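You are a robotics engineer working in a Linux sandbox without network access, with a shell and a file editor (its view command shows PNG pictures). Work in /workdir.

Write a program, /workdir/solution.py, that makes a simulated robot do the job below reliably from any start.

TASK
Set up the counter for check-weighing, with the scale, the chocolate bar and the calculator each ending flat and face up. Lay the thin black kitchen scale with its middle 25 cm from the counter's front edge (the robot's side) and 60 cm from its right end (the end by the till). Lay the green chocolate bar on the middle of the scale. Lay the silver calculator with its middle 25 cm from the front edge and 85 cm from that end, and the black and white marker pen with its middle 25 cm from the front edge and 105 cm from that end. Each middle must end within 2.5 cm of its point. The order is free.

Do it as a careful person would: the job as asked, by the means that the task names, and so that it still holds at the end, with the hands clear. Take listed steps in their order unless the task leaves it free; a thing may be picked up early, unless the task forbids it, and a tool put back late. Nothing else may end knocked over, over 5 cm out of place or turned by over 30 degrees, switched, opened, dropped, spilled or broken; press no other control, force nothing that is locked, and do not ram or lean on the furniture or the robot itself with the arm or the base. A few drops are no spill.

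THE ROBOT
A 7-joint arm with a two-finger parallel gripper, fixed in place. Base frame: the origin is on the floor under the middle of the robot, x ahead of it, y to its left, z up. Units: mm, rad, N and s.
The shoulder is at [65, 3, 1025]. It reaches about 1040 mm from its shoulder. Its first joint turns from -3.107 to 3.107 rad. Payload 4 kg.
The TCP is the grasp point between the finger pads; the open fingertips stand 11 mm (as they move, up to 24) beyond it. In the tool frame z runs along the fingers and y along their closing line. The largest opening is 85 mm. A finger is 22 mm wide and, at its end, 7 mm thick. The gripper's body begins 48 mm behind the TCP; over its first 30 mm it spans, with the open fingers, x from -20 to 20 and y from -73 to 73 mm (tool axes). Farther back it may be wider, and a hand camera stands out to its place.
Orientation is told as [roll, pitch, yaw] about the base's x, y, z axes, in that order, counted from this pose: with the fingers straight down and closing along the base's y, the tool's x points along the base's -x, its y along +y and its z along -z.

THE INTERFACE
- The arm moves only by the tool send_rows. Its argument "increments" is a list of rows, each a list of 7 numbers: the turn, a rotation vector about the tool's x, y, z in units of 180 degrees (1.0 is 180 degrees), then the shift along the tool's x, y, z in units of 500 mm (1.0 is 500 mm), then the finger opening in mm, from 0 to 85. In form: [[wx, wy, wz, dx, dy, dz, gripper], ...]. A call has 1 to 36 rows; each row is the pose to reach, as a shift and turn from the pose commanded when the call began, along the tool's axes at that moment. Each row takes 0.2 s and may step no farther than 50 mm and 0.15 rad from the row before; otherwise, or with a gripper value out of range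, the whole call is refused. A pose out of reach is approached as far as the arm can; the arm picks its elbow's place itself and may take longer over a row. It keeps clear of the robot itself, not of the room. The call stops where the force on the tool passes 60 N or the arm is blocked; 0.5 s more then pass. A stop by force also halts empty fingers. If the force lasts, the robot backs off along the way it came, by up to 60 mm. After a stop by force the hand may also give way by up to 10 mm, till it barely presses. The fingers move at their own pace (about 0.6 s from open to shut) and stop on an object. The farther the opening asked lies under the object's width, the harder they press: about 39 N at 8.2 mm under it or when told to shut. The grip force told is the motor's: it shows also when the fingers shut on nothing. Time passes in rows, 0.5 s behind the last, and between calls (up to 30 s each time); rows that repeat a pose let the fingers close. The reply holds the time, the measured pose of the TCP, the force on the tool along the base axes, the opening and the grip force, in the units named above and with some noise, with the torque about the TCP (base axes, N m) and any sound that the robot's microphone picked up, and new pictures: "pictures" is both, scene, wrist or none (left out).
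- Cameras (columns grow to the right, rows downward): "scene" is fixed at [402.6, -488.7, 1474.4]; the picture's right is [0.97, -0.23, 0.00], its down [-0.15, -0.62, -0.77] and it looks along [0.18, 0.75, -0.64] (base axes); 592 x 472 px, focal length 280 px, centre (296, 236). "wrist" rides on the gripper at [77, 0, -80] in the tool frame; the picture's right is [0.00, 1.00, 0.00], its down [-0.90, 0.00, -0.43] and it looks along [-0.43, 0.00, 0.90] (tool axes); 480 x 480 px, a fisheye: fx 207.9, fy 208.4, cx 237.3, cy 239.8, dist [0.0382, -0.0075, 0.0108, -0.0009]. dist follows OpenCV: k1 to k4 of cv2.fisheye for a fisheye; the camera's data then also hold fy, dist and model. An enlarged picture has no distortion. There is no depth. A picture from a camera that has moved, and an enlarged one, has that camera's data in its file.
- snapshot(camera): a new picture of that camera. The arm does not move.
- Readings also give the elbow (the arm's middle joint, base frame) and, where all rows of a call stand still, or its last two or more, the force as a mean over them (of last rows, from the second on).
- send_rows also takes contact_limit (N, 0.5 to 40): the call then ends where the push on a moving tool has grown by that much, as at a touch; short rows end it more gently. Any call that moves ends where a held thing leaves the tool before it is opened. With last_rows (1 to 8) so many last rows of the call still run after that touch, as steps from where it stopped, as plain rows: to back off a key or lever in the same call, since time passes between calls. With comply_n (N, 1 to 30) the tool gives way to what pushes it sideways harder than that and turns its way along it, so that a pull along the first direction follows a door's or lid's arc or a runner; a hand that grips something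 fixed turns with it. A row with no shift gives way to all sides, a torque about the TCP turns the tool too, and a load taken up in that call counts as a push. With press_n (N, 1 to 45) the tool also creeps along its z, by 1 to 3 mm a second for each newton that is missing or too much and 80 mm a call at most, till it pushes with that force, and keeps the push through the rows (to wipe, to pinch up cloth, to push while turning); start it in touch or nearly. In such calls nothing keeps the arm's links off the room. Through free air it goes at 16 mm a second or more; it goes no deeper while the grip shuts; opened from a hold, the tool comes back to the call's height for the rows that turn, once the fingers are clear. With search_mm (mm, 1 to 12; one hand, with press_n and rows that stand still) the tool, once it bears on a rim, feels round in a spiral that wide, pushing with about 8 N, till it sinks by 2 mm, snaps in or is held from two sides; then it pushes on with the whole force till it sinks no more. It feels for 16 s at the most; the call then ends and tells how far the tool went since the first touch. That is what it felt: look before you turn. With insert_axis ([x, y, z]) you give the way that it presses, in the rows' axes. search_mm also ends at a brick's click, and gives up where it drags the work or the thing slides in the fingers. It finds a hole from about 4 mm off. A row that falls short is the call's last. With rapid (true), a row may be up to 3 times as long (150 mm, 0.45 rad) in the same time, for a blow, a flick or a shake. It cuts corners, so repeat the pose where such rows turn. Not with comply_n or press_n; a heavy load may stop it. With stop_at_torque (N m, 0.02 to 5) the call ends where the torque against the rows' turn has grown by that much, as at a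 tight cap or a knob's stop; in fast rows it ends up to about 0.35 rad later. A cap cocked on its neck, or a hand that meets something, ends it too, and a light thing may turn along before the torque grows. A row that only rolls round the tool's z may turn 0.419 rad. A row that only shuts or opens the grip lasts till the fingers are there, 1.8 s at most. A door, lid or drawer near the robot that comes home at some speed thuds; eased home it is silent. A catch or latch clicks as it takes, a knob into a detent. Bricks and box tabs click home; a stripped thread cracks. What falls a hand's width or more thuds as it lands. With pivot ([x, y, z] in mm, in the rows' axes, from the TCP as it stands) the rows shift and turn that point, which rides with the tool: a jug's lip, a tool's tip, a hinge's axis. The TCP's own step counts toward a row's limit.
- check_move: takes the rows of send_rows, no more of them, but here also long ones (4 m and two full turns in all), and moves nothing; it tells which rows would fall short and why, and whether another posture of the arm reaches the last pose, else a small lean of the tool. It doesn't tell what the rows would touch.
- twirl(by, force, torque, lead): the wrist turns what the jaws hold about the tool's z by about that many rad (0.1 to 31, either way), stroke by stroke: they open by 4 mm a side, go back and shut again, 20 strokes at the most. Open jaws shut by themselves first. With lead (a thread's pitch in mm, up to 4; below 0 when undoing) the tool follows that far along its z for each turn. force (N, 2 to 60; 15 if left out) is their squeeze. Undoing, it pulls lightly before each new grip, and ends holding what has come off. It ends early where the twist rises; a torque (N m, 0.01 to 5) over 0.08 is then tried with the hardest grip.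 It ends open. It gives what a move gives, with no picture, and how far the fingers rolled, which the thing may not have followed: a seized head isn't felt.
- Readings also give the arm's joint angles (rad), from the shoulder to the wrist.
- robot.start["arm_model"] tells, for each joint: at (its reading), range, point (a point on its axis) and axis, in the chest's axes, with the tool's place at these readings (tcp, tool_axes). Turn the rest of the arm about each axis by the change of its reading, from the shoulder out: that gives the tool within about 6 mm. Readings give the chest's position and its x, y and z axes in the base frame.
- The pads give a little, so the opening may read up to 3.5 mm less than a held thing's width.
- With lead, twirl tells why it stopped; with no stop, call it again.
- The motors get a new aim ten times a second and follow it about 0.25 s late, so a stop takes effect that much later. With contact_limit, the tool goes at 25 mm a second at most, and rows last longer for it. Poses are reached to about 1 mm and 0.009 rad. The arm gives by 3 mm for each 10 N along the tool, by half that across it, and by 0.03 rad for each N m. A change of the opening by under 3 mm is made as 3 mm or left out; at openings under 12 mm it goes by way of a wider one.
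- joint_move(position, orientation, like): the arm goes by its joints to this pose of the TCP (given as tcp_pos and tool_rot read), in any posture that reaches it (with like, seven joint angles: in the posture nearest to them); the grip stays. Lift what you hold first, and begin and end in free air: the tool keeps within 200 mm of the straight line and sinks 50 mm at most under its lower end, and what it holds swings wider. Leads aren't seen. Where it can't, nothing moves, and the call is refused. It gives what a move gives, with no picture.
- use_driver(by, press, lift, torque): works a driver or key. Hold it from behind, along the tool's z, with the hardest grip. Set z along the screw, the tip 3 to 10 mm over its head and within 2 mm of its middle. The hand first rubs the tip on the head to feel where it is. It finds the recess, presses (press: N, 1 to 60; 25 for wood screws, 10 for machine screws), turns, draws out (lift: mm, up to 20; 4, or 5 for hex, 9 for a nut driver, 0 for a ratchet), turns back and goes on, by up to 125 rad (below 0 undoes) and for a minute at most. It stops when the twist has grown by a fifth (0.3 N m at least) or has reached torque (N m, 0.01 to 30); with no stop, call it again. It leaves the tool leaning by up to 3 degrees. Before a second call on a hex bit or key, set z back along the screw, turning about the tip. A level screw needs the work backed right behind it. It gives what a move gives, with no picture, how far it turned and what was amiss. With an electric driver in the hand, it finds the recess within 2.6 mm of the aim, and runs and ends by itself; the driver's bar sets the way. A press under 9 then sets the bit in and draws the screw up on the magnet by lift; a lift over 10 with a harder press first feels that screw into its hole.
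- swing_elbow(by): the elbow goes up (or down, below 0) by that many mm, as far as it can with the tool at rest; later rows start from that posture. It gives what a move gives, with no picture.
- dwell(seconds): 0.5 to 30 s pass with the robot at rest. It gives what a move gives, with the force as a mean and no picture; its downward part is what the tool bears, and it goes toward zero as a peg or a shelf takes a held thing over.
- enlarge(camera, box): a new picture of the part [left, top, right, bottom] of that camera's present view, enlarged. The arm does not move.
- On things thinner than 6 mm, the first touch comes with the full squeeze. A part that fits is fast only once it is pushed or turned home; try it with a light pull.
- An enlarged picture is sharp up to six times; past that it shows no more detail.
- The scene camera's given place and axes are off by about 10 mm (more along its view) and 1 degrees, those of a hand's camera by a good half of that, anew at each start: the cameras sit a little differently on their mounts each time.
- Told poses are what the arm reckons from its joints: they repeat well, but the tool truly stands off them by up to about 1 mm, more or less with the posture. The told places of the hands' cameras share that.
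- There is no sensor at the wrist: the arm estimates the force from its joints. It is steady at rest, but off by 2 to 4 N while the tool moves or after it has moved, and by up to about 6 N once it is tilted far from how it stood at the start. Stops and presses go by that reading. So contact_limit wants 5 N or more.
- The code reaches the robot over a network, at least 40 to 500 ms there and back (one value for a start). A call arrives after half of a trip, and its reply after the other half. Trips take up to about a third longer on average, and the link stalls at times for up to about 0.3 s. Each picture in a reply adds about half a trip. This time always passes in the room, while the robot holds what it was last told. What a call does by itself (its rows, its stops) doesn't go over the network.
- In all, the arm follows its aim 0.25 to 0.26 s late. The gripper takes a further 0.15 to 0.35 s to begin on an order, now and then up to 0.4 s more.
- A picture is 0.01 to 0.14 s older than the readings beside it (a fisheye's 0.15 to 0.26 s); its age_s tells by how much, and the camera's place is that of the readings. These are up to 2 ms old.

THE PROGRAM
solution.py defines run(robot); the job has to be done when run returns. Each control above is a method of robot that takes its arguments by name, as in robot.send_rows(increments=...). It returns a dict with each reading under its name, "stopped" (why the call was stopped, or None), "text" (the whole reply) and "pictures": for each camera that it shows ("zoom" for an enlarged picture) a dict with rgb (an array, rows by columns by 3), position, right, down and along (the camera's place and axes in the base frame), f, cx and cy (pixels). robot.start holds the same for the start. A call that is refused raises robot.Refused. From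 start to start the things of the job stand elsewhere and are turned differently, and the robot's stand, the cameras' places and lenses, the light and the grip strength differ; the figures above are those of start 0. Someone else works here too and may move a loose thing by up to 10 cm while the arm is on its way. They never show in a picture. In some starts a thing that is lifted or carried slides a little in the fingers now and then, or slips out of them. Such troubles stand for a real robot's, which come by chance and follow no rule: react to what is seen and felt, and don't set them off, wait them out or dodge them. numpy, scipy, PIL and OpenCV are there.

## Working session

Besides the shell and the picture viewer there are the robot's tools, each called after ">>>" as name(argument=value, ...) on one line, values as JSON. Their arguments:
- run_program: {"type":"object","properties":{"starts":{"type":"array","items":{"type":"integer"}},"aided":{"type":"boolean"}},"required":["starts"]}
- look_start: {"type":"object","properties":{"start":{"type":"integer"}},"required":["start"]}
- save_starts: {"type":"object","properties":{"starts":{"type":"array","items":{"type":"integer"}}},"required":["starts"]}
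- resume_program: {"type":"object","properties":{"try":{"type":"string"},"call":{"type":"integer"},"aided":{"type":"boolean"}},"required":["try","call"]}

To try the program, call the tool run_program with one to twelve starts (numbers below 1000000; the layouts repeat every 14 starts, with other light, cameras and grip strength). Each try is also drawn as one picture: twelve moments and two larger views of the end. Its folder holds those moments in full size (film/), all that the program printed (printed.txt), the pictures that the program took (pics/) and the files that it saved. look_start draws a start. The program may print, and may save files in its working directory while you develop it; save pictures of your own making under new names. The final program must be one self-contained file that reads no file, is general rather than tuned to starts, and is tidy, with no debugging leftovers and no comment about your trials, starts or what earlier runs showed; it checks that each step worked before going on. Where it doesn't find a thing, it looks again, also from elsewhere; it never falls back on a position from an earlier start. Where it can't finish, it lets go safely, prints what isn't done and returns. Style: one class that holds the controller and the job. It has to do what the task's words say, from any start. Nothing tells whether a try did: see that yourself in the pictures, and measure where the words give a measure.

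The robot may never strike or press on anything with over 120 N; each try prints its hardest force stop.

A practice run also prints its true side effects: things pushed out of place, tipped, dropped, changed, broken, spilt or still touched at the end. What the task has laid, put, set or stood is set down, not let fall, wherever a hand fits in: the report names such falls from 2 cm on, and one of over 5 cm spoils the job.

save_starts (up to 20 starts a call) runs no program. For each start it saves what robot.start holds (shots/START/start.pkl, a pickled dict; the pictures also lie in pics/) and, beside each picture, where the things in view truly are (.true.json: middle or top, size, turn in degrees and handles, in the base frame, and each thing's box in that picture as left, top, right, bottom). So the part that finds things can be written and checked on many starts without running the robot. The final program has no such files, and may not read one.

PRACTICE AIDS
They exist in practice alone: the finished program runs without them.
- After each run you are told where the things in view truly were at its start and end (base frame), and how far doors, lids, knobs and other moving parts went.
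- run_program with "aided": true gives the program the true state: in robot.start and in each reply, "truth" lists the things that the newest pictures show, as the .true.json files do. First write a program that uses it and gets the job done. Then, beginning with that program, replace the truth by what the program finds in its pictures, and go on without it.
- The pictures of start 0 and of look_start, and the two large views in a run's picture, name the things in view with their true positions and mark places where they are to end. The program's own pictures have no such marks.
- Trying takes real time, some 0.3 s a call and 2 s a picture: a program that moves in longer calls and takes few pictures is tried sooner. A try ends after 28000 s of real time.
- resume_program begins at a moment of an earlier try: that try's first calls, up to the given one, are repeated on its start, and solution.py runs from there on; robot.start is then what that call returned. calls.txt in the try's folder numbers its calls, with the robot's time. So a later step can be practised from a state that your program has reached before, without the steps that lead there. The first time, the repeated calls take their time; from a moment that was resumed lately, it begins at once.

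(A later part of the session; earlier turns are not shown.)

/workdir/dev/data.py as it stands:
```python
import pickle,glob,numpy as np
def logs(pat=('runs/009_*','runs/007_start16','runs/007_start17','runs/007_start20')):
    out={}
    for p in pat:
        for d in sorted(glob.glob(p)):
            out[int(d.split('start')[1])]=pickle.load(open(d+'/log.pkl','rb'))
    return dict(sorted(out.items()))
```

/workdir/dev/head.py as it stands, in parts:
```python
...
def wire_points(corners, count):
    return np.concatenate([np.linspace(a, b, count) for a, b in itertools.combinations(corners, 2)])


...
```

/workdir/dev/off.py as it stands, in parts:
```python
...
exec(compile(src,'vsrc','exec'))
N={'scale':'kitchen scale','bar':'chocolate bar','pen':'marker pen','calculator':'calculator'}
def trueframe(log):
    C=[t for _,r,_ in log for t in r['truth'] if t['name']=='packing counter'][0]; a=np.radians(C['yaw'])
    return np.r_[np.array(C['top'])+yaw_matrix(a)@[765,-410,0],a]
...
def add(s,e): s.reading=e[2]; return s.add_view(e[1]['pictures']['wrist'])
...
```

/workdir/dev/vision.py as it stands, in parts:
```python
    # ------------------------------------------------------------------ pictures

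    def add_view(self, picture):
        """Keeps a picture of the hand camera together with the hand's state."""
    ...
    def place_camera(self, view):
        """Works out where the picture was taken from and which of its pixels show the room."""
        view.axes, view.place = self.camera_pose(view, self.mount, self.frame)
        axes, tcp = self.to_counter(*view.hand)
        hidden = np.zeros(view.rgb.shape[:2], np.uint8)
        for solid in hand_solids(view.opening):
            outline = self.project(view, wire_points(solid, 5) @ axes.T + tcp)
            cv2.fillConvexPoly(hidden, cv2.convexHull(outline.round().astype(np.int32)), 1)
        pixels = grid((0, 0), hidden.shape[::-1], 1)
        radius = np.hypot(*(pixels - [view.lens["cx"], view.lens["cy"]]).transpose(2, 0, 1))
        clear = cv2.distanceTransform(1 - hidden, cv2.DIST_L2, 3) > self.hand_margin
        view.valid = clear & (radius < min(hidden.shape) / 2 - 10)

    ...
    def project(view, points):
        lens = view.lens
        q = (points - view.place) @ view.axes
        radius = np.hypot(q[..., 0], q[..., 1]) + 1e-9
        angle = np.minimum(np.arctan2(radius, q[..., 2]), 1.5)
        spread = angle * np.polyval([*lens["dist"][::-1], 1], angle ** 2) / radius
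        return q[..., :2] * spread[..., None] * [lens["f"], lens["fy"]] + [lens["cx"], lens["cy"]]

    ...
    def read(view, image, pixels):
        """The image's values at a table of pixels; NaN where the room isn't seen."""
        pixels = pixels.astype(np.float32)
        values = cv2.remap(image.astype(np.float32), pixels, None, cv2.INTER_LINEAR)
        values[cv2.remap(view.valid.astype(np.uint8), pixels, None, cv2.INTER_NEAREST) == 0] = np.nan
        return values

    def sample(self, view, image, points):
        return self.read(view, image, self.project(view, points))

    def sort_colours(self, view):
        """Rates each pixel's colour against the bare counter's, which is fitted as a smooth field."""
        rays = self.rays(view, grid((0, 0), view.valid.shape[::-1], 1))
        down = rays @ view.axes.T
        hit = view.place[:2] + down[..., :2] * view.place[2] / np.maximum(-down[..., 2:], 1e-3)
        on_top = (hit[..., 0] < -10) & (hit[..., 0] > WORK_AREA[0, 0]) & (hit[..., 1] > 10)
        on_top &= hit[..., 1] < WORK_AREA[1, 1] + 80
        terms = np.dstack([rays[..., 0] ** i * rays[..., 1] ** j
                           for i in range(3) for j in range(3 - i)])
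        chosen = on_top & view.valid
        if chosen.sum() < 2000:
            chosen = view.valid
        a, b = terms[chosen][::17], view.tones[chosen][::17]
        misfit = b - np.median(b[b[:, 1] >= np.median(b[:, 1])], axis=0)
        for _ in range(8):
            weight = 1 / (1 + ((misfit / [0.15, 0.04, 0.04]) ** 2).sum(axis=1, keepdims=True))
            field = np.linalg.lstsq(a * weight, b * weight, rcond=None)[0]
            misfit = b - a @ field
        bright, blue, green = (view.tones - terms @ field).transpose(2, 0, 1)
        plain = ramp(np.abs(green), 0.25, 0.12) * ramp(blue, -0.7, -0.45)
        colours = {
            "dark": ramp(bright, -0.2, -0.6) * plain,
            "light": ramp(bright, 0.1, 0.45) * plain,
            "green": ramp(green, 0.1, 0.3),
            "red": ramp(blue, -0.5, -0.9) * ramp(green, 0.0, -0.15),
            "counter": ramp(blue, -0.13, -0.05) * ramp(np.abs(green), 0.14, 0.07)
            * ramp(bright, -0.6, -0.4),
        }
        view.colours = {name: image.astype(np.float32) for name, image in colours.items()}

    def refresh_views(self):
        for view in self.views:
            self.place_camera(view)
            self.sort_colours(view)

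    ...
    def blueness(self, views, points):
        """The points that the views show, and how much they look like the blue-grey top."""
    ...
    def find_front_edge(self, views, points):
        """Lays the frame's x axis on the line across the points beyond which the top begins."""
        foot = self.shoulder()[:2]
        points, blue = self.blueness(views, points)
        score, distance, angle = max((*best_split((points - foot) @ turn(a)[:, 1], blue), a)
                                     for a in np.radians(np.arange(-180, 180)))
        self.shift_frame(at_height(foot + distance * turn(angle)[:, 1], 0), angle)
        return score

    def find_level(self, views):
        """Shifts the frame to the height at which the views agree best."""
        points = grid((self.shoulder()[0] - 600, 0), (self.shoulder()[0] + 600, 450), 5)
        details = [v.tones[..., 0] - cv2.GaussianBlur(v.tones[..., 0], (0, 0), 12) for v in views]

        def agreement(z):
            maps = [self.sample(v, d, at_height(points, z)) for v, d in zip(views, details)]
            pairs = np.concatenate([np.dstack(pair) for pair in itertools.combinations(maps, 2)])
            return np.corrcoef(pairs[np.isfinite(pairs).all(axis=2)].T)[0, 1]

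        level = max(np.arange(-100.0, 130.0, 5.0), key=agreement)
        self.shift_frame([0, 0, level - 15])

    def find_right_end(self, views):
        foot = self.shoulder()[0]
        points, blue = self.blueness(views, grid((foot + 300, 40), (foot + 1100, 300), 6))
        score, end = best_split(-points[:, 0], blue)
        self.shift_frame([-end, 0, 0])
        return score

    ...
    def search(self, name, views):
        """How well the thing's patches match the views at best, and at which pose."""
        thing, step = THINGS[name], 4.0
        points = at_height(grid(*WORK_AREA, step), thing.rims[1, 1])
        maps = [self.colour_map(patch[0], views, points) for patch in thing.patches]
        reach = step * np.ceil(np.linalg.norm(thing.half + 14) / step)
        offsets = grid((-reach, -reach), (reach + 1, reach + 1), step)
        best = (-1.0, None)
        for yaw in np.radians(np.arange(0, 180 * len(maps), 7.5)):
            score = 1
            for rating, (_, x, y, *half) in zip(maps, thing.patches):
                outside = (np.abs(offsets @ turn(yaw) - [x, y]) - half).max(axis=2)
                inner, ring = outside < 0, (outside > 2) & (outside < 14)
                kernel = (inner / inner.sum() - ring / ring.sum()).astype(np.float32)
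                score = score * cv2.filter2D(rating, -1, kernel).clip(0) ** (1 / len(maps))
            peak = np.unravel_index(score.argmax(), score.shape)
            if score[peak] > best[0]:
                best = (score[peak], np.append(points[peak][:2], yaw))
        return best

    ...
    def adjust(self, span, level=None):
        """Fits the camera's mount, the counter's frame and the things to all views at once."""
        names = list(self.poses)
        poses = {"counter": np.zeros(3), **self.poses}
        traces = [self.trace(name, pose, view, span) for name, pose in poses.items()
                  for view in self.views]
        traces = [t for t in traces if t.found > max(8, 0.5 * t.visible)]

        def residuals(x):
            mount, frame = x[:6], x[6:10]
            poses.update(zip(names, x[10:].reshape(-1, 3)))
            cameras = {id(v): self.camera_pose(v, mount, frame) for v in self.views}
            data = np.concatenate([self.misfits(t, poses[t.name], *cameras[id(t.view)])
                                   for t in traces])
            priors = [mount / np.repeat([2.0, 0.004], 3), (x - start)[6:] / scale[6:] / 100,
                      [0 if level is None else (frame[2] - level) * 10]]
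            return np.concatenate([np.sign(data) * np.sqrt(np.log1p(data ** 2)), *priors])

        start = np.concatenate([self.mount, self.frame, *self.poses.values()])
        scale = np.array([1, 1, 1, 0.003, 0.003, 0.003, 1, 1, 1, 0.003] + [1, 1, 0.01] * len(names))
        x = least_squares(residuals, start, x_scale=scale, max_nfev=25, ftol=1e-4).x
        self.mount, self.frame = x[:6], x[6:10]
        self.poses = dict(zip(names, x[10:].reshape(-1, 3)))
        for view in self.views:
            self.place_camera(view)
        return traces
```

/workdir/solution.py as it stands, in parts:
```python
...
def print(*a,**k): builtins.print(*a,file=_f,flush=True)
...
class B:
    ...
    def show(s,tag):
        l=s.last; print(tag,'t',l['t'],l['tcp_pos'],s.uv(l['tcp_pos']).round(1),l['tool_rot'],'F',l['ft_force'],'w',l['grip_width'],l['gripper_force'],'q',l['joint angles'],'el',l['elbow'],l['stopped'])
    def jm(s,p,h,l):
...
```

View /tmp/m.png

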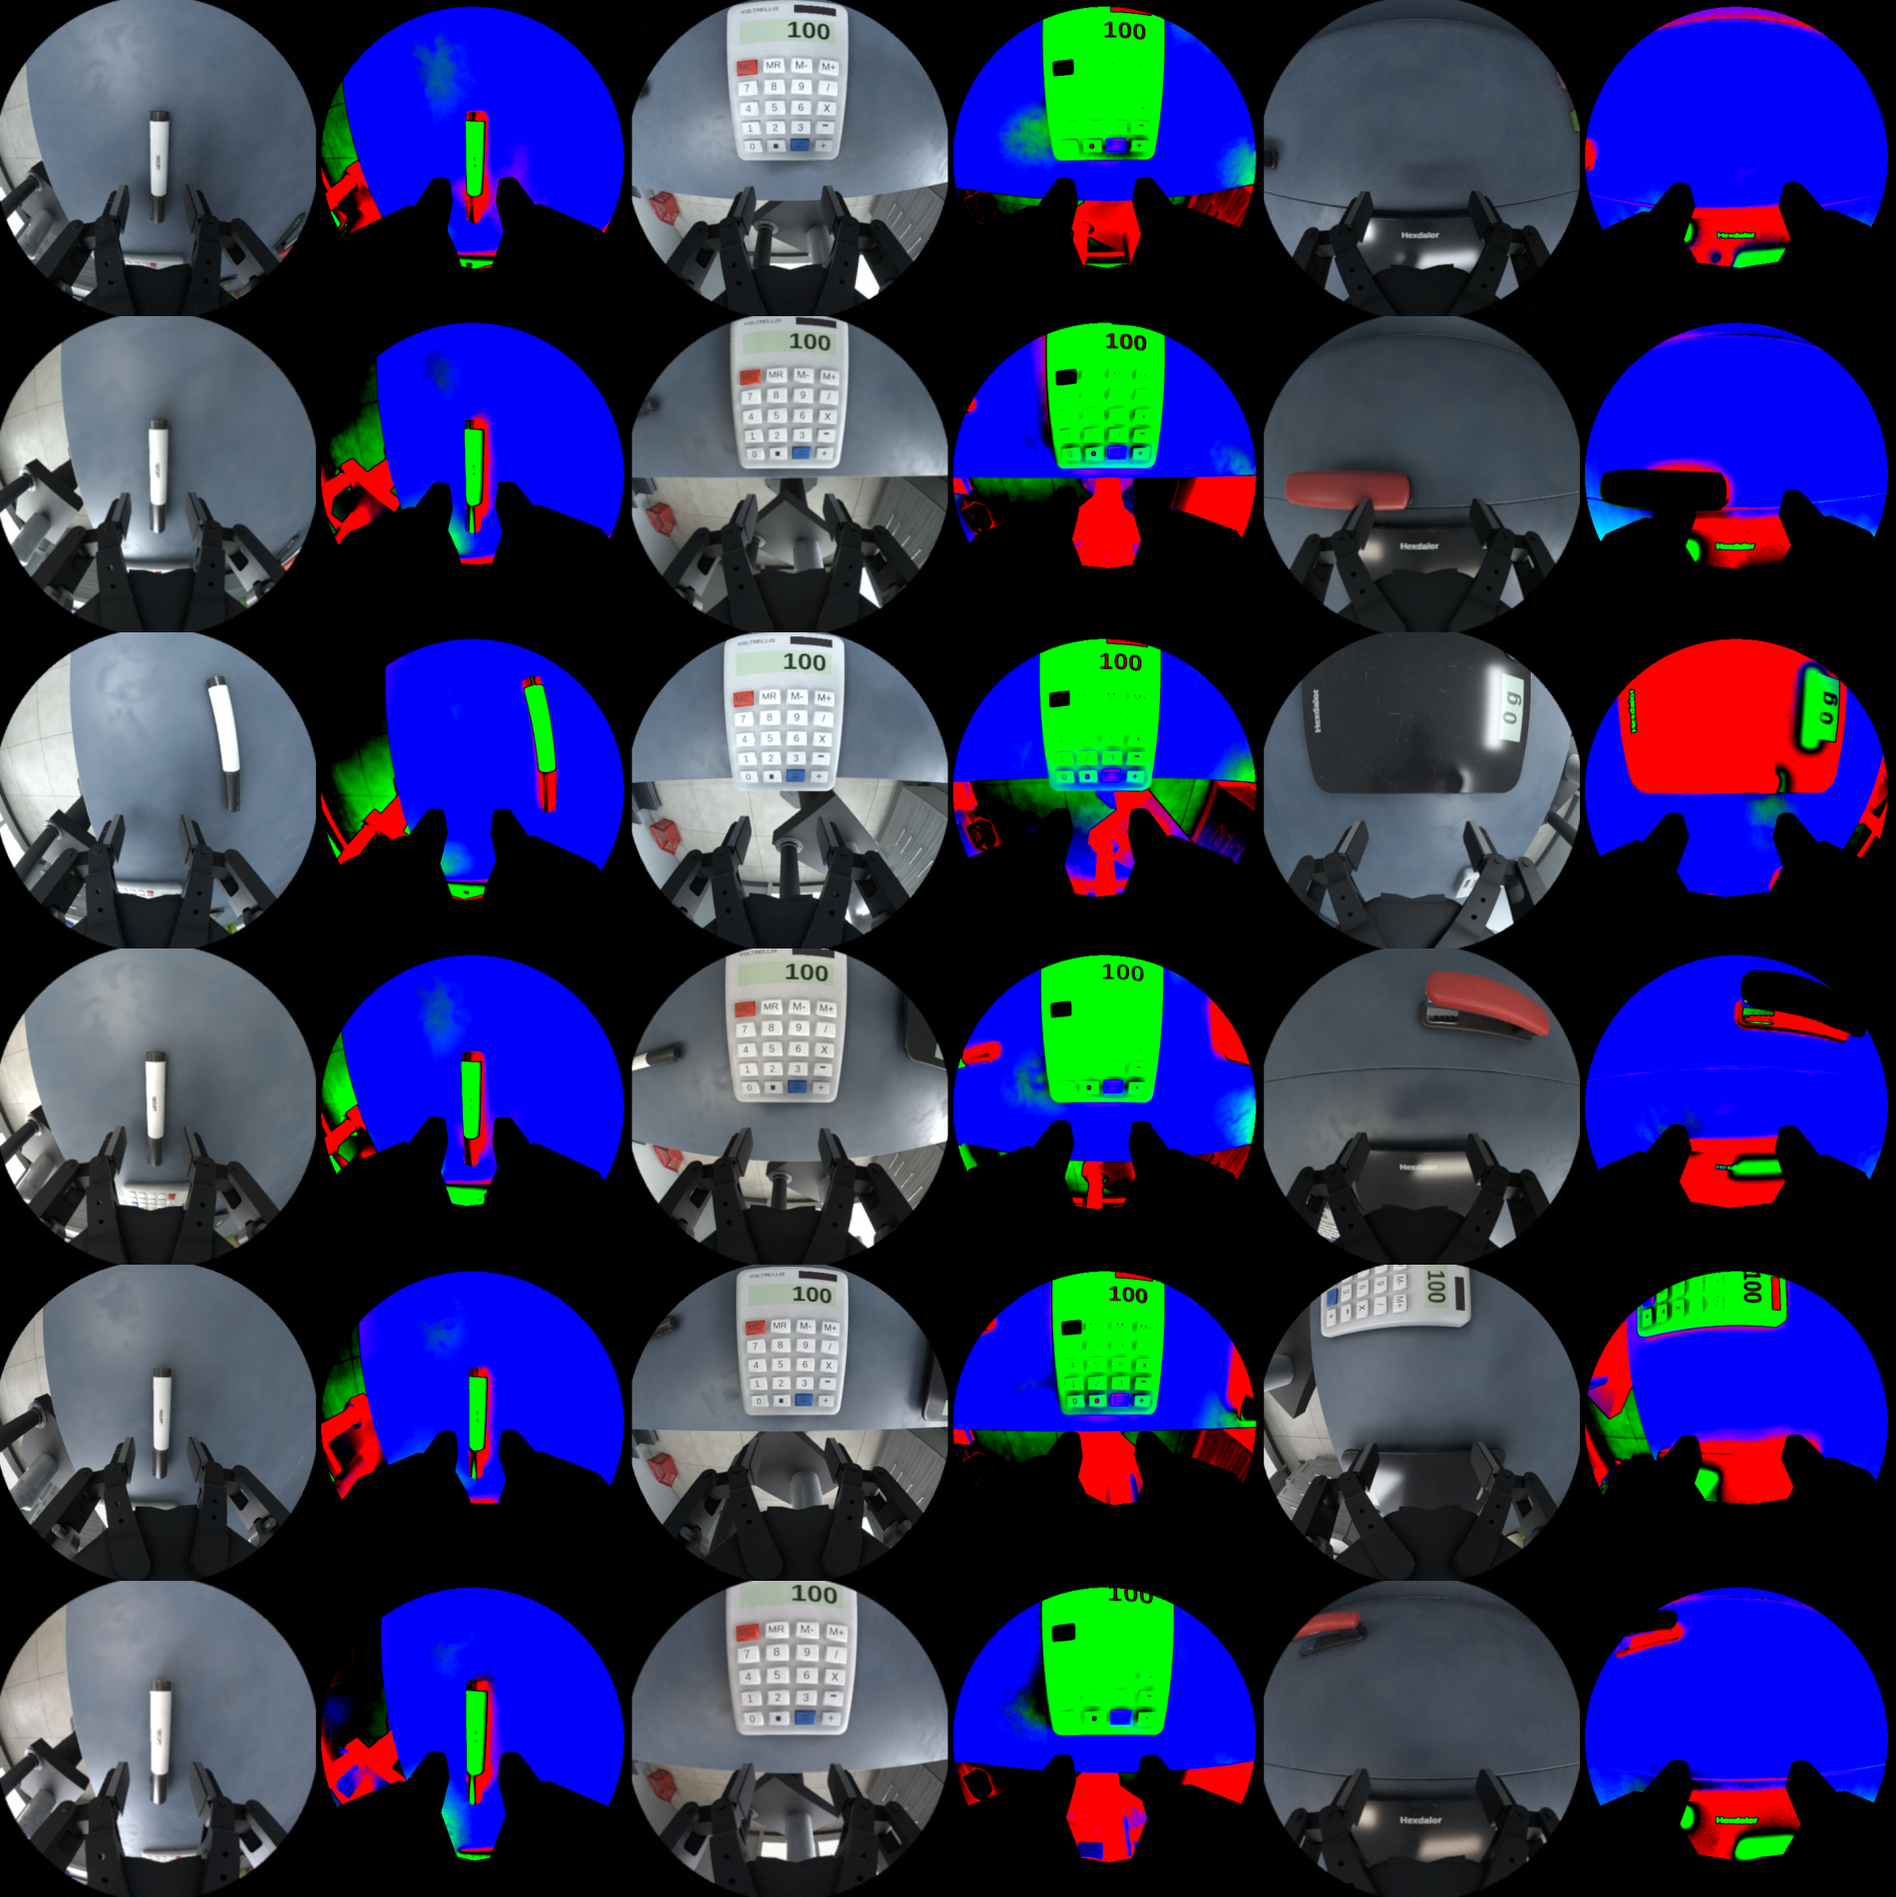

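```bash
cd /workdir; cat > dev/core.py <<'E'
"""Sets up the counter for check-weighing.

The scale and the calculator are too wide for the gripper and are slid with the fingertips; the
bar and the pen are picked up and set down. Everything is measured with the hand camera.

Geometry is in the counter's frame (mm): the origin is the top's front right corner, x runs to the
right along the front edge, y away from the robot and z up. A thing's pose is (x, y, yaw). A hand
pose is (x, y, z, heading, lean, opening): the heading is the way its camera side faces, and the
fingers lean from straight down toward the heading.
"""
import functools
import heapq
import itertools
from types import SimpleNamespace as Record

import cv2
import numpy as np
from scipy import ndimage
from scipy.optimize import least_squares
from scipy.spatial.transform import Rotation

# A thing's patches are (colour, middle x, middle y, half x, half y) in its own axes; the first one
# gives the edges that are traced. "rims" holds, for its x ends and for its y sides, the height of
# its outline as seen from outside and from across it, and the edge's rounding. "slope" is the rise
# of its top along y. "grip" is the opening to approach it with, its width and the opening that
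# holds it. The bar's goal is the middle of the scale.
THINGS = {
    "scale": Record(
        half=np.array([85, 110]), height=21, slope=0, corner=22, rims=[(14, 17, 1), (14, 17, 1)],
        patches=[("dark", 0, 0, 84.5, 109.3), ("thing", 0, 0, 85, 110)],
        grip=None, goal=(-600, 250)),
    "calculator": Record(
        half=np.array([50, 72.5]), height=20, slope=0.04, corner=12, rims=[(6, 14.5, 3)] * 2,
        patches=[("light", 0, 0, 50, 72.5), ("red", -32, 11, 9, 7)],
        grip=None, goal=(-850, 250)),
    "pen": Record(
        half=np.array([67.5, 10]), height=18, slope=0, corner=5, rims=[(17, 17, 0), (9, 9, 9)],
        patches=[("light", -20.5, 0, 39.5, 8), ("dark", 43, 0, 24.5, 9)],
        grip=(45, 17, 12), goal=(-1050, 250)),
    "bar": Record(
        half=np.array([82.5, 38]), height=13, slope=0, corner=18, rims=[(5, 6, 0), (7, 9, 4)],
        patches=[("green", 0, 0, 82.5, 38)],
        grip=(85, 76, 71.5), goal=None),
}
PLATTER_HEIGHT = 18.0
TOLERANCE = 9.0  # a thing this near its goal is left alone
SIDES = np.array([[1.0, 0.0], [0.0, 1.0], [-1.0, 0.0], [0.0, -1.0]])

USUAL_COUNTER_HEIGHT = 900.0  # only to take the first pictures from
WORK_AREA = np.array([[-1460.0, -80.0], [0.0, 620.0]])
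VOXEL = 8.0

OPEN, SHUT = 85.0, 4.0
WRIST_TO_TCP = 309.5
REACH = 715.0  # from the shoulder to the wrist, with some to spare
LEANS = np.arange(0, 1.05, 0.015)
TIP_CLEARANCE = 3.0  # of the fingertips over the surface they work on
HOVER = 40.0  # of the fingertips before they go down beside a thing
TRAVEL_HEIGHT = 110.0
LOOK_HEIGHT = 130.0
SURVEY_HEIGHT = 270.0
MARGIN = 5.0  # kept from everything that isn't to be touched


def wrap(angle, period=2 * np.pi):
    return (angle + period / 2) % period - period / 2


def direction(angle):
    return np.stack([np.cos(angle), np.sin(angle)], axis=-1)


def turn(angle):
    return np.column_stack([direction(angle), direction(angle + np.pi / 2)])


def yaw_matrix(angle):
    return Rotation.from_euler("z", angle).as_matrix()


def attitude(heading, lean):
    """The tool's axes as columns."""
    angles = np.stack(np.broadcast_arrays(heading, -lean), axis=-1)
    return Rotation.from_euler("ZY", angles).as_matrix() * [1, -1, -1]


def at_height(xy, z):
    xy = np.asarray(xy, float)
    return np.concatenate([xy, np.broadcast_to(z, xy.shape[:-1])[..., None]], axis=-1)


def grid(low, high, step):
    return np.stack(np.meshgrid(*[np.arange(a, b, step) for a, b in zip(low, high)]), axis=-1)


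def ramp(value, zero, one):
    return np.clip((value - zero) / (one - zero), 0, 1)


def raised(pose, height):
    return pose + np.array([0, 0, height, 0, 0, 0])


def polyline(stops, step):
    """Hand poses through the stops, without the first one, at most step (mm) apart."""
    poses = []
    for a, b in zip(stops, stops[1:]):
        count = max(np.linalg.norm((b - a)[:3]) / step, np.linalg.norm((b - a)[3:5]) / 0.12, 1)
        poses += [np.append(p[:5], b[5]) for p in np.linspace(a, b, int(np.ceil(count)) + 1)[1:]]
    return np.array(poses)


def best_split(position, value):
    """How clearly (0 to 1) the value steps up along position, and where."""
    order = np.argsort(position)
    below = np.cumsum(value[order] - value.mean())[:-1]
    count = np.arange(1, len(value))
    score = -below / np.sqrt(count * count[::-1]) / (value.std() + 1e-6)
    return score.max(), position[order][score.argmax()]


def fingertip(opening):
    """How far the fingertips stand beyond the TCP."""
    return 24.5 - 13.2 * ((max(opening, 12) - 12) / 73) ** 2


def hand_solids(opening, count):
    """The pads, links, palm, camera and wrist as pairs of convex wire frames in tool axes."""
    tip, gap = fingertip(opening), opening / 2
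    solids = [  # each a list of sections: z, x from, x to, y from, y to
        [(tip, -11, 11, gap, gap + 8), (tip - 38, -11, 11, gap, gap + 15)],
        [(tip - 38, -15, 15, gap, gap + 18), (-48, -20, 20, max(gap - 15, 0), min(gap + 42, 73)),
         (-85, -20, 20, 0, 70)],
        [(-56, -20, 20, 0, 40), (-100, -38, 38, 0, 45)],
        [(-70, 55, 100, 0, 25), (-125, 40, 110, 0, 25)],
        [(-120, -72, 50, 0, 48), (-190, -72, 50, 0, 48)],
    ]
    frames = []
    for sections, side in itertools.product(solids, (-1, 1)):
        corners = [(x, side * y, z) for z, *spans in sections for x in spans[:2] for y in spans[2:]]
        frames.append(np.concatenate([np.linspace(a, b, count)
                                      for a, b in itertools.combinations(corners, 2)]))
    return frames


@functools.cache
def hand_points(opening):
    points = np.concatenate(hand_solids(opening, 5))
    return points[np.unique(np.round(points / 7), axis=0, return_index=True)[1]]


@functools.cache
def tcp_offsets(opening, rim, way):
    """For each lean at heading 0, the TCP's place from where the lowered pads meet a thing.

    They touch it below the height rim, with the part that leads along way, or all over if way is
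    (0, 0).
    """
    pads = np.concatenate(hand_solids(opening, 50)[:2]) @ attitude(0, LEANS).transpose(0, 2, 1)
    z = TIP_CLEARANCE - pads[..., 2].min(axis=1)
    lead = np.where(pads[..., 2] + z[:, None] < rim, pads[..., :2] @ way, -np.inf)
    touching = (lead > lead.max(axis=1, keepdims=True) - 1)[..., None]
    return at_height(-(pads[..., :2] * touching).sum(axis=1) / touching.sum(axis=1), z)


def border(name, pose, z):
    """Points all round a thing's footprint."""
    half = THINGS[name].half
    corners = half * np.array([[1, 1], [-1, 1], [-1, -1], [1, -1], [1, 1]])
    points = np.linspace(corners[:-1], corners[1:], 16).reshape(-1, 2)
    return at_height(points @ turn(pose[2]).T + pose[:2], z)


def outside(name, pose, points):
    """How far the points lie outside a thing's footprint."""
    return (np.abs((points[..., :2] - pose[:2]) @ turn(pose[2])) - THINGS[name].half).max(axis=-1)


def base_height(name, pose, poses):
    """The height of what the thing lies on."""
    on_scale = THINGS[name].grip and "scale" in poses and outside("scale", poses["scale"], pose) < 0
    return PLATTER_HEIGHT if on_scale else 0.0


def differ(a, b):
    return np.linalg.norm((a - b)[:2]) > 8 or abs(wrap(a[2] - b[2], np.pi)) > 0.12


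class CheckWeighingJob:
    """Finds the counter and the things, then moves them one checked step at a time."""

    def __init__(self, robot):
        self.robot = robot
        self.reading = robot.start
        joints = robot.start["arm_model"]["point"]
        self.shoulder_in_base = np.add(robot.start["chest position"], [*joints[0][:2], joints[1][2]])
        self.frame = np.array([0, 0, USUAL_COUNTER_HEIGHT, 0])  # the counter's origin and yaw
        self.mount = np.zeros(6)  # the camera's shift and turn from where it is told to be
        self.hand_margin = 22  # pixels round the gripper's outline that aren't trusted
        self.counter_tone = None
        self.views = []
        self.poses = {}
        self.lost = set()
        self.occupied = None  # the voxels that no picture has shown to be empty
        self.clutter = None  # each voxel's distance from whatever else stands on the counter
        self.mishaps = []  # where the fingers began a step that went wrong

    # ---------------------------------------------------------------- the job

    def run(self):
        try:
            if self.find_counter():
                self.find_things()
                self.calibrate()
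                self.arrange()
        except self.robot.Refused as refusal:
            print("A move was refused:", refusal)
            self.withdraw()
        for name in THINGS:
            if name not in self.poses or name in self.lost:
                print(f"Not done: the {name} wasn't found.")
            elif self.distance_left(name, self.poses) > 2 * TOLERANCE:
                print(f"Not done: the {name} isn't in its place.")

    def arrange(self):
        """Works until a fresh look shows everything in place, or nothing more can be done."""
        checked = set()
        for _ in range(40):
            name, steps = self.next_plan()
            if steps and name in checked:
                checked = self.carry_out(steps)
                continue
            unchecked = [name] if steps else [n for n in THINGS if n not in checked]
            if not unchecked:
                self.recentre()
                unchecked = self.displaced(self.look())
                if not unchecked:
                    return
            for name in unchecked:
                self.locate(name)
                checked.add(name)
        self.recentre()

    def carry_out(self, steps):
        """Takes the steps while they turn out as planned; gives the things last looked at."""
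        for step in steps:
            motion = self.approach(step)
            if motion is None:
                break
            before = self.poses[step.name]
            smooth = self.push(motion) if step.side is not None else self.carry(motion, step.name)
            self.poses = self.outcome(step, self.poses)
            self.locate(step.name)
            if not smooth and not differ(before, self.poses[step.name]):
                self.mishaps.append(motion.path[0, :2])
            if differ(step.target, self.poses[step.name]):
                break
        return {step.name}

    def approach(self, step):
        """Hovers over the step's start; gives its motion if all still lies as it was planned for."""
        dismissed = set()
        while motion := self.motion(step, self.poses)[0]:
            if not self.travel(raised(motion.path[0], HOVER)):
                self.mishaps.append(motion.path[0, :2])
                return None
            view = self.look()
            doubted = self.displaced(view)
            if not self.landing_is_bare(view, motion.path[0]):
                doubted.add(step.name)
            if doubted <= dismissed:
                if step.side is None and self.refine(step.name, self.poses[step.name], view):
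                    return self.motion(step, self.poses)[0]
                return motion
            before = dict(self.poses)
            for name in doubted - dismissed:
                self.locate(name)
            if self.lost or any(differ(before[name], self.poses[name]) for name in before):
                return None
            dismissed |= doubted
        return None

    def lower(self, pose):
        """Brings the fingers down to the pose unless they meet something on the way."""
        self.travel(raised(pose, HOVER))
        self.follow(polyline([self.hand(), pose], 4), contact_limit=6)
        return abs(self.hand()[2] - pose[2]) < 3 and self.is_at(pose)

    def push(self, motion):
        smooth = self.lower(motion.path[0])
        stops = [self.hand()]
        if smooth:
            smooth = self.follow(motion.path[1:], contact_limit=25)
            away = motion.path[0, :2] - motion.path[1, :2]
            stops = [self.hand(), self.hand() + [*(5 * away / np.linalg.norm(away)), 2, 0, 0, 0]]
        self.follow(polyline([*stops, raised(stops[-1], HOVER)], 15))
        return smooth

    def carry(self, motion, name):
        wide, width, tight = THINGS[name].grip
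        smooth = self.lower(motion.path[0])
        if smooth:
            self.set_fingers(tight)
            smooth = abs(self.reading["grip_width"] - width) < 4 and self.reading["gripper_force"] > 3
        if smooth:
            smooth = self.follow(motion.path[1:-1])
            below = motion.path[-1] if smooth else np.r_[self.hand()[:2], motion.path[0, 2], self.hand()[3:]]
            if self.reading["gripper_force"] > 3:
                self.follow(polyline([self.hand(), raised(below, -3)], 2), contact_limit=6)
        self.set_fingers(wide)
        self.follow(polyline([self.hand(), raised(self.hand(), HOVER)], 15))
        return smooth

    def withdraw(self):
        """Sets down whatever the fingers hold and lifts them clear."""
        if self.reading["gripper_force"] > 3:
            self.follow(polyline([self.hand(), raised(self.hand(), -50)], 2), contact_limit=6)
            self.set_fingers(min(self.reading["grip_width"] + 25, OPEN))
        self.follow(polyline([self.hand(), raised(self.hand(), 80)], 20))

    # ---------------------------------------------------------------- moving the arm

    def hand_in_base(self):
        axes = Rotation.from_euler("xyz", self.reading["tool_rot"]).as_matrix() * [-1, 1, -1]
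        return axes, np.array(self.reading["tcp_pos"])

    def to_counter(self, axes, point):
        back = yaw_matrix(-self.frame[3])
        return back @ axes, back @ (point - self.frame[:3])

    def shoulder(self):
        return self.to_counter(np.eye(3), self.shoulder_in_base)[1]

    def azimuth(self, point):
        offset = np.asarray(point)[..., :2] - self.shoulder()[:2]
        return np.pi / 2 - np.arctan2(offset[..., 0], offset[..., 1])

    def hand(self):
        """The hand's pose, its heading counted the way the wrist is wound."""
        axes, tcp = self.to_counter(*self.hand_in_base())
        wound = self.azimuth(tcp) + self.reading["joint angles"][6]
        heading = wound + wrap(np.arctan2(axes[0, 1], -axes[1, 1]) - wound)
        return np.array([*tcp, heading, np.arctan2(axes[2, 0], -axes[2, 2]), self.opening])

    def is_at(self, pose):
        error = self.hand() - pose
        return np.linalg.norm(error[:3]) < 8 and np.abs(wrap(error[3:5])).max() < 0.08

    def wrist_offset(self, poses):
        """From the shoulder to the wrist."""
        heading, lean = poses[..., 3], poses[..., 4]
        fingers = at_height(direction(heading) * np.sin(lean)[..., None], -np.cos(lean))
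        return poses[..., :3] - WRIST_TO_TCP * fingers - self.shoulder()

    def within_reach(self, pose):
        """The pose, drawn toward the robot as far as it takes to reach it."""
        wrist = self.wrist_offset(pose)
        allowed = np.sqrt((REACH + 14) ** 2 - wrist[2] ** 2)
        excess = max(1 - allowed / np.linalg.norm(wrist[:2]), 0)
        return pose - np.r_[wrist[:2] * excess, 0, 0, 0, 0]

    def follow(self, path, **options):
        """Sends the hand through the poses; tells whether it got to the last."""
        for start in range(0, len(path), 36):
            axes, tcp = self.to_counter(*self.hand_in_base())
            rows = [[*(Rotation.from_matrix(axes.T @ attitude(*pose[3:5])).as_rotvec() / np.pi),
                     *((pose[:3] - tcp) @ axes / 500), pose[5]] for pose in path[start:start + 36]]
            self.reading = self.robot.send_rows(increments=np.array(rows).tolist(), **options)
            self.opening = rows[-1][6]
            if self.reading["stopped"]:
                return False
        return self.is_at(path[-1])

    def set_fingers(self, opening):
        self.reading = self.robot.send_rows(increments=[[0, 0, 0, 0, 0, 0, float(opening)]])
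        self.opening = opening

    def glide(self, pose):
        """Moves to the pose, over the top of the low things unless it is very near."""
        stops = [self.hand(), pose]
        if np.linalg.norm((stops[0] - pose)[:4] * [1, 1, 1, 50]) > 15:
            stops[1:1] = [raised(stop, max(TRAVEL_HEIGHT - stop[2], 0)) for stop in stops]
        return self.follow([self.within_reach(p) for p in polyline(stops, 35)])

    def travel(self, pose):
        """Takes the empty hand to the pose, by way of the middle if the arm has wound itself up."""
        if abs(self.reading["joint angles"][2]) < 0.9 and self.glide(pose):
            return True
        self.recentre()
        return self.glide(pose)

    def recentre(self):
        """Goes to a pose high over the front edge, straight ahead, with the elbow up."""
        pose = np.array([*(self.shoulder()[:2] + [0, 410]), SURVEY_HEIGHT, np.pi / 2, 0.12, OPEN])
        here = self.hand()
        if here[2] < 170:
            self.follow([self.within_reach(p) for p in polyline([here, raised(here, 170 - here[2])], 35)])
        forward = yaw_matrix(self.frame[3])
        angles = Rotation.from_matrix(forward @ attitude(*pose[3:5]) * [-1, 1, -1]).as_euler("xyz")
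        for _ in range(2):
            try:
                self.reading = self.robot.joint_move(
                    position=(forward @ pose[:3] + self.frame[:3]).tolist(),
                    orientation=angles.tolist(),
                    like=[float(wrap(self.frame[3] + np.pi / 2)), 0.1, 0, 1.3, 0, 1.5, 0])
                break
            except self.robot.Refused:
                here = self.hand()
                heading = here[3] - self.azimuth(here) + np.pi / 2
                self.glide(np.array([*pose[:3], heading, *pose[4:]]))
        if self.opening != OPEN or not self.is_at(pose):
            self.glide(pose)

    # ---------------------------------------------------------------- planning

    @staticmethod
    def goal(name, poses):
        return np.array(THINGS[name].goal or poses.get("scale", THINGS["scale"].goal)[:2])

    def distance_left(self, name, poses):
        return np.linalg.norm(self.goal(name, poses) - poses[name][:2])

    def work_left(self, name, poses):
        """About how many steps the thing is from its goal."""
        distance = self.distance_left(name, poses)
        if distance <= TOLERANCE:
            return 0
        if THINGS[name].grip:
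            return 1 + distance / 1000
        legs = (self.goal(name, poses) - poses[name][:2]) @ turn(poses[name][2])
        return (np.abs(legs) > 6).sum() + distance / 1000

    def next_plan(self):
        """The first thing out of place that can be brought to its goal, and the steps for that."""
        poses = {name: pose for name, pose in self.poses.items() if name not in self.lost}
        for name in THINGS:
            if name in poses and self.work_left(name, poses) and (steps := self.plan(name, poses)):
                return name, steps
        return None, []

    def plan(self, name, poses):
        """A best-first search over the thing's steps and those of the things in its way."""
        queue, order, seen = [], itertools.count(), set()

        def enqueue(cost, poses, steps, untried=None):
            after = self.outcome(untried, poses) if untried else poses
            estimate = cost + (1 + untried.extra if untried else 0)
            estimate += 1.3 * sum(self.work_left(n, after) for n in after)
            heapq.heappush(queue, (estimate, next(order), cost, poses, steps, untried))

        def expand(mover, cost, poses, steps):
            key = (mover, *np.round(np.concatenate(list(poses.values())) / ([5, 5, 0.2] * len(poses))))
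            if key not in seen:
                seen.add(key)
                for step in self.options(mover, poses):
                    enqueue(cost, poses, steps, step)

        enqueue(0, poses, [])
        for _ in range(800):
            if not queue:
                break
            _, _, cost, poses, steps, untried = heapq.heappop(queue)
            if untried is None:
                if not self.work_left(name, poses):
                    return steps
                expand(name, cost, poses, steps)
                continue
            motion, blockers = self.motion(untried, poses)
            if motion:
                enqueue(cost + 1 + untried.extra + motion.cost, self.outcome(untried, poses),
                        steps + [untried])
            for blocker in blockers & poses.keys():
                expand(blocker, cost, poses, steps)
        return []

    def options(self, name, poses):
        """The steps worth trying: pushes along the thing's own axes, and carries (side None)."""
        pose, goal, steps = poses[name], self.goal(name, poses), []
        ways = SIDES @ turn(pose[2]).T
        if not THINGS[name].grip:
            steps += [(side, pose + [*(way * distance), 0], 0) for side, way in enumerate(ways)
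                      for distance in ((goal - pose[:2]) @ way, 50, 100) if distance > 6]
        else:
            if name != "bar" or ("scale" in poses and not self.work_left("scale", poses)):
                tidy = poses["scale"][2] if name == "bar" else 0
                for yaw, extra in ((tidy, 0), (pose[2], 0.3), (self.azimuth(goal), 0.6)):
                    steps.append((None, np.r_[goal, pose[2] + wrap(yaw - pose[2], np.pi)], extra))
            steps += [(None, pose + [*(way * 90), 0], 0.3) for way in ways]
            if not base_height(name, pose, poses):
                steps += [(side, pose + [*(ways[side] * distance), 0], 0.3)
                          for side in (1, 3) for distance in (50, 100)]
        return [Record(name=name, side=side, target=target, extra=extra)
                for side, target, extra in steps
                if target[1] >= min(pose[1], 70) and target[0] <= max(pose[0], -120)]

    @staticmethod
    def outcome(step, poses):
        """The poses after the step; what lies on the scale goes along with it."""
        after = {**poses, step.name: step.target}
        if step.name == "scale":
            shift = np.r_[(step.target - poses["scale"])[:2], 0]
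            after.update({n: p + shift for n, p in poses.items() if base_height(n, p, poses)})
        return after

    def motion(self, step, poses):
        """The best clear way to take the step, if any, and what blocked the better ones."""
        candidates = list((self.carries if step.side is None else self.pushes)(step, poses))
        for motion in candidates:
            motion.cost += sum(2 for spot in self.mishaps
                               if np.linalg.norm(spot - motion.path[0, :2]) < 12)
        blockers = set()
        for motion in sorted(candidates, key=lambda m: m.cost):
            blocker = next(filter(None, (self.blocker(poses, *check) for check in motion.checks())), None)
            if blocker is None:
                return motion, blockers
            blockers.add(blocker)
        return None, blockers

    def leaning_poses(self, contacts, headings, offsets, opening):
        """For each contact and each lean: the hand's pose, and whether the arm can take it."""
        headings = np.broadcast_to(headings, len(contacts))
        headings = headings + wrap(headings[0] - self.azimuth(contacts[0])) \
            - (headings[0] - self.azimuth(contacts[0]))
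        poses = np.zeros((len(contacts), len(LEANS), 6))
        poses[..., :3] = contacts[:, None] + offsets @ yaw_matrix(headings).transpose(0, 2, 1)
        poses[..., 3], poses[..., 4], poses[..., 5] = headings[:, None], LEANS, opening
        possible = np.linalg.norm(self.wrist_offset(poses), axis=2) < REACH
        return poses, possible & (np.abs(headings - self.azimuth(contacts)) < 2.3)[:, None]

    def pushes(self, step, poses):
        """Ways to push with two fingers side by side or, for a short way, with shut fingers.

        The hand leans as little as the reach allows at each point, and never toward the thing.
        """
        name, pose, thing = step.name, poses[step.name], THINGS[step.name]
        bearing = pose[2] + step.side * np.pi / 2
        way, across = turn(bearing).T
        depth, width = np.roll(thing.half, step.side)
        distance = (step.target - pose)[:2] @ way
        rim = thing.rims[step.side % 2][1] - thing.slope * depth * SIDES[step.side, 1]
        edge = pose[:2] - way * depth
        riders = [n for n, p in poses.items() if name == "scale" and base_height(n, p, poses)]
        grips = [(opening, share * opening, bearing + back,
                  (OPEN - opening) / 200 + abs(share) + back / 20)
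                 for opening in (OPEN, 55, 25) for share in (0, -0.3, 0.3) for back in (0, np.pi)
                 if (abs(share) + 0.5) * opening + 14 < width - thing.corner / 2 + 4]
        if distance < 56:
            grips.append((SHUT, 0, bearing + round(wrap(self.azimuth(edge) - bearing), 1), 0.6))
        run = np.linspace(-10, distance, max(min(int(abs(distance) / 4) + 4, 37), 4))
        for opening, offset, heading, cost in grips:
            lead = tuple(direction(bearing - heading).round(3))
            contacts = at_height(edge + across * offset + np.outer(run, way), 0)
            hands, possible = self.leaning_poses(contacts, heading, tcp_offsets(opening, rim, lead), opening)
            if lead[0] > 0.3:
                possible[:, 1:] = False
            path = hands[np.arange(len(run)), possible.argmax(axis=1)]
            if not possible.any(axis=1).all() or (path[:, 4].mean() > 0.65 and distance > 56):
                continue

            def checks(path=path):
                sweep = np.concatenate([border(name, pose + [*(way * s), 0], 1)
                                        for s in np.arange(distance, 0, -12)] + [border(name, pose, 1)])
                yield sweep, [name, *riders], border(name, pose, 1)
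                yield self.swept(path[0], path[-1], *path[::4]), [name]

            yield Record(path=path, cost=cost + path[:, 4].max(), checks=checks)

    def carries(self, step, poses):
        """Ways to grip the thing across its width and carry it low, at one lean throughout."""
        name, start, thing = step.name, poses[step.name], THINGS[step.name]
        wide, width, tight = thing.grip
        ends = [start, step.target]
        bases = [base_height(name, end, poses) for end in ends]
        routes = [(ends, 0.3)]
        if bases[1] > bases[0]:  # come in from the side, clear of the scale's button
            scale = poses["scale"]
            entry = np.clip((start - scale)[:2] @ turn(scale[2]), [-170, -35], [170, 35])
            routes.append(([start, np.r_[scale[:2] + turn(scale[2]) @ entry, step.target[2]], step.target], 0))
        for route, route_cost in routes:
            track = np.concatenate([start[None]] + [
                np.linspace(a, b, int(np.linalg.norm((b - a) * [1, 1, 150]) / 18) + 2)[1:]
                for a, b in zip(route, route[1:])])
            borders = np.array([border(name, pose, 0) for pose in track])
            floor = np.zeros(len(track))
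            for other in poses.keys() - {name}:
                top = base_height(other, poses[other], poses) + THINGS[other].height
                floor = np.maximum(floor, top * (outside(other, poses[other], borders).min(axis=1) < 30))
            track = np.concatenate([track[:1], track[:1], track, track[-1:]])
            heights = np.r_[bases[0], bases[0] + 5, floor + 12, bases[1]]
            for offset, back in itertools.product((0, -18, 18), (0, np.pi)):
                contacts = at_height(track[:, :2] + offset * direction(track[:, 2]), heights)
                hands, possible = self.leaning_poses(
                    contacts, track[:, 2] + back, tcp_offsets(width, thing.height, (0, 0)), tight)
                leans = np.flatnonzero(possible.all(axis=0) & (LEANS < 0.8))
                if not len(leans):
                    continue
                path = hands[:, leans[0]].copy()
                path[0, 5] = wide

                def checks(path=path, borders=borders):
                    for hand, base in zip(path[[0, -1]], bases):
                        yield self.swept(np.r_[hand[:5], wide]), [name, "scale"] if base else [name]
                    yield border(name, step.target, bases[1] + 1), [name, "scale"] if bases[1] else [name]
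                    yield (borders + [0, 0, 12]).reshape(-1, 3), poses, border(name, start, 12)
                    yield self.swept(*path[2:-1:3], ends=0), poses

                sideways = np.abs(path[:, 3] - self.azimuth(path)).max()
                yield Record(path=path, checks=checks,
                             cost=route_cost + abs(offset) / 40 + path[0, 4] + sideways / 10)

    def swept(self, *hands, ends=2):
        """Points on the hand at the poses, and on its way up from the first few of them."""
        above = [self.within_reach(raised(hand, height)) for hand in hands[:ends]
                 for height in (HOVER / 2, HOVER, max(TRAVEL_HEIGHT - hand[2], 0))]
        return np.concatenate([hand_points(hand[5]) @ attitude(*hand[3:5]).T + hand[:3]
                               for hand in [*hands, *above]])

    def gaps(self, poses, points, ignored=()):
        """How near the points come to the clutter and to each thing."""
        cells = ((points - [*WORK_AREA[0], 0]) / VOXEL)[:, [1, 0, 2]]
        gaps = {"clutter": ndimage.map_coordinates(self.clutter, cells.T, order=1, mode="nearest").min()}
        for name in poses.keys() - set(ignored):
            top = base_height(name, poses[name], poses) + THINGS[name].height
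            gaps[name] = np.maximum(outside(name, poses[name], points), points[:, 2] - top).min()
        return gaps

    def blocker(self, poses, points, ignored, before=None):
        """What the points come too near; what was that near before may stay so."""
        earlier = {} if before is None else self.gaps(poses, before, ignored)
        for name, gap in sorted(self.gaps(poses, points, ignored).items()):
            if gap < min(MARGIN, earlier.get(name, np.inf) - 2):
                return name
        return None

    # ---------------------------------------------------------------- looking around

    def snapshot(self):
        return self.add_view(self.robot.snapshot(camera="wrist")["pictures"]["wrist"])

    def look(self):
        view = self.snapshot()
        self.sort_colours(view)
        if self.occupied is not None:
            self.carve([view])
        return view

    def look_along_edge(self, places):
        """Takes a picture from high up at each place (along and from the front edge)."""
        views = []
        for along, depth in places:
            place = np.array([self.shoulder()[0] + along, depth])
            self.travel(self.within_reach(np.array([*place, SURVEY_HEIGHT, self.azimuth(place), 0.4, OPEN])))
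            views.append(self.snapshot())
        return views

    def look_at(self, point, swing=0.0):
        """Takes a picture from above the point; swing turns the hand from facing outward."""
        heading = self.azimuth(point) + swing
        for lean in np.arange(0.15, 0.65, 0.05):
            pose = np.array([*(point[:2] - direction(heading) * (55 - 90 * (lean - 0.15))),
                             LOOK_HEIGHT, heading, lean, OPEN])
            if np.linalg.norm(self.wrist_offset(pose)) < REACH:
                break
        pose = self.within_reach(pose)
        for _ in range(10):
            if self.gaps({}, self.swept(pose, ends=0))["clutter"] > 3 * MARGIN:
                break
            pose[:3] += at_height(-20 * direction(self.azimuth(pose)), 10)
        self.travel(pose)
        return self.look()

    def find_counter(self):
        """Finds the top's front edge, its height and its right end."""
        for swing in (0, 1.2, -1.2):
            if swing:
                here = self.hand()
                self.glide(np.array([*here[:2], SURVEY_HEIGHT, self.azimuth(here) + swing, 0.3, OPEN]))
            view = self.snapshot()
            self.views.clear()
            if self.find_front_edge([view], view.place[:2] + grid((-400, -400), (400, 400), 8)) > 0.5:
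                break
        for places in ([(400, 80), (-330, 80)], [(520, 120), (-150, 120)]):
            self.recentre()
            self.snapshot()
            self.look_along_edge(places)
            self.find_level()
            strip = grid((-550, -150), (550, 200), 8) + [self.shoulder()[0], 0]
            if self.find_front_edge(self.views, strip) > 0.45 and self.find_right_end() > 0.5:
                self.refresh_views()
                for span in (40, 12):
                    self.adjust(span, level=self.frame[2])
                return True
        print("The counter's edges weren't found.")
        return False

    def find_things(self):
        """Searches the pictures so far for the things that aren't known yet."""
        self.refresh_views()
        for name in THINGS:
            if name not in self.poses:
                score, pose = self.search(name, self.views)
                if score > 0.4:
                    self.poses[name] = pose
        for span in (14, 6):
            self.adjust(span)
        self.map_clutter()

    def calibrate(self):
        """Fixes the camera's mount and the counter's frame by two side views and a touch."""
        for swing in (1.4, -1.4):
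            self.look_at(np.array([self.shoulder()[0] - 40 * swing, 150]), swing)
        self.find_things()
        level = self.touch_counter()
        for span in (10, 6, 4):
            self.adjust(span, level)
        self.hand_margin = 7
        self.refresh_views()
        self.map_clutter()

    def touch_counter(self):
        """The top's height in the base frame, felt with the fingertips at a bare spot."""
        spots = grid((-240, 70), (250, 230), 40).reshape(-1, 2) + [self.shoulder()[0], 0]
        hands = [np.array([*spot, fingertip(OPEN), self.azimuth(spot), 0, OPEN]) for spot in spots]
        hands.sort(key=lambda h: abs(np.linalg.norm(self.wrist_offset(h)[:2]) - 500) / 10
                   - min(*self.gaps(self.poses, self.swept(h, ends=0)).values(), 70))
        for hand in hands[:12:2]:
            if self.travel(raised(hand, 50)) and self.landing_is_bare(self.look(), hand):
                self.follow(polyline([self.hand(), raised(hand, -30)], 2.3), contact_limit=6)
                touched, height = self.reading["stopped"], self.hand()[2] - fingertip(OPEN)
                self.follow(polyline([self.hand(), raised(hand, 50)], 25))
                if touched and abs(height) < 25:
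                    return self.frame[2] + height
        return None

    def locate(self, name):
        """Measures the thing from close by; where it isn't, searches again from other places."""
        self.lost.discard(name)
        for swing in (0, 0, 1.0, None, 0, None, -1.0):
            if swing is None:
                views = self.look_along_edge([(0, 60), (380, 110), (-380, 110)])
                for view in views:
                    self.sort_colours(view)
            elif name in self.poses:
                views = [self.look_at(self.poses[name], swing)]
                if self.refine(name, self.poses[name], views[0]):
                    return
            else:
                continue
            score, pose = self.search(name, views)
            if score > 0.4:
                self.poses[name] = pose
        self.lost.add(name)

    def refine(self, name, pose, view):
        """Takes over the pose that fits the picture, if one near the given pose does."""
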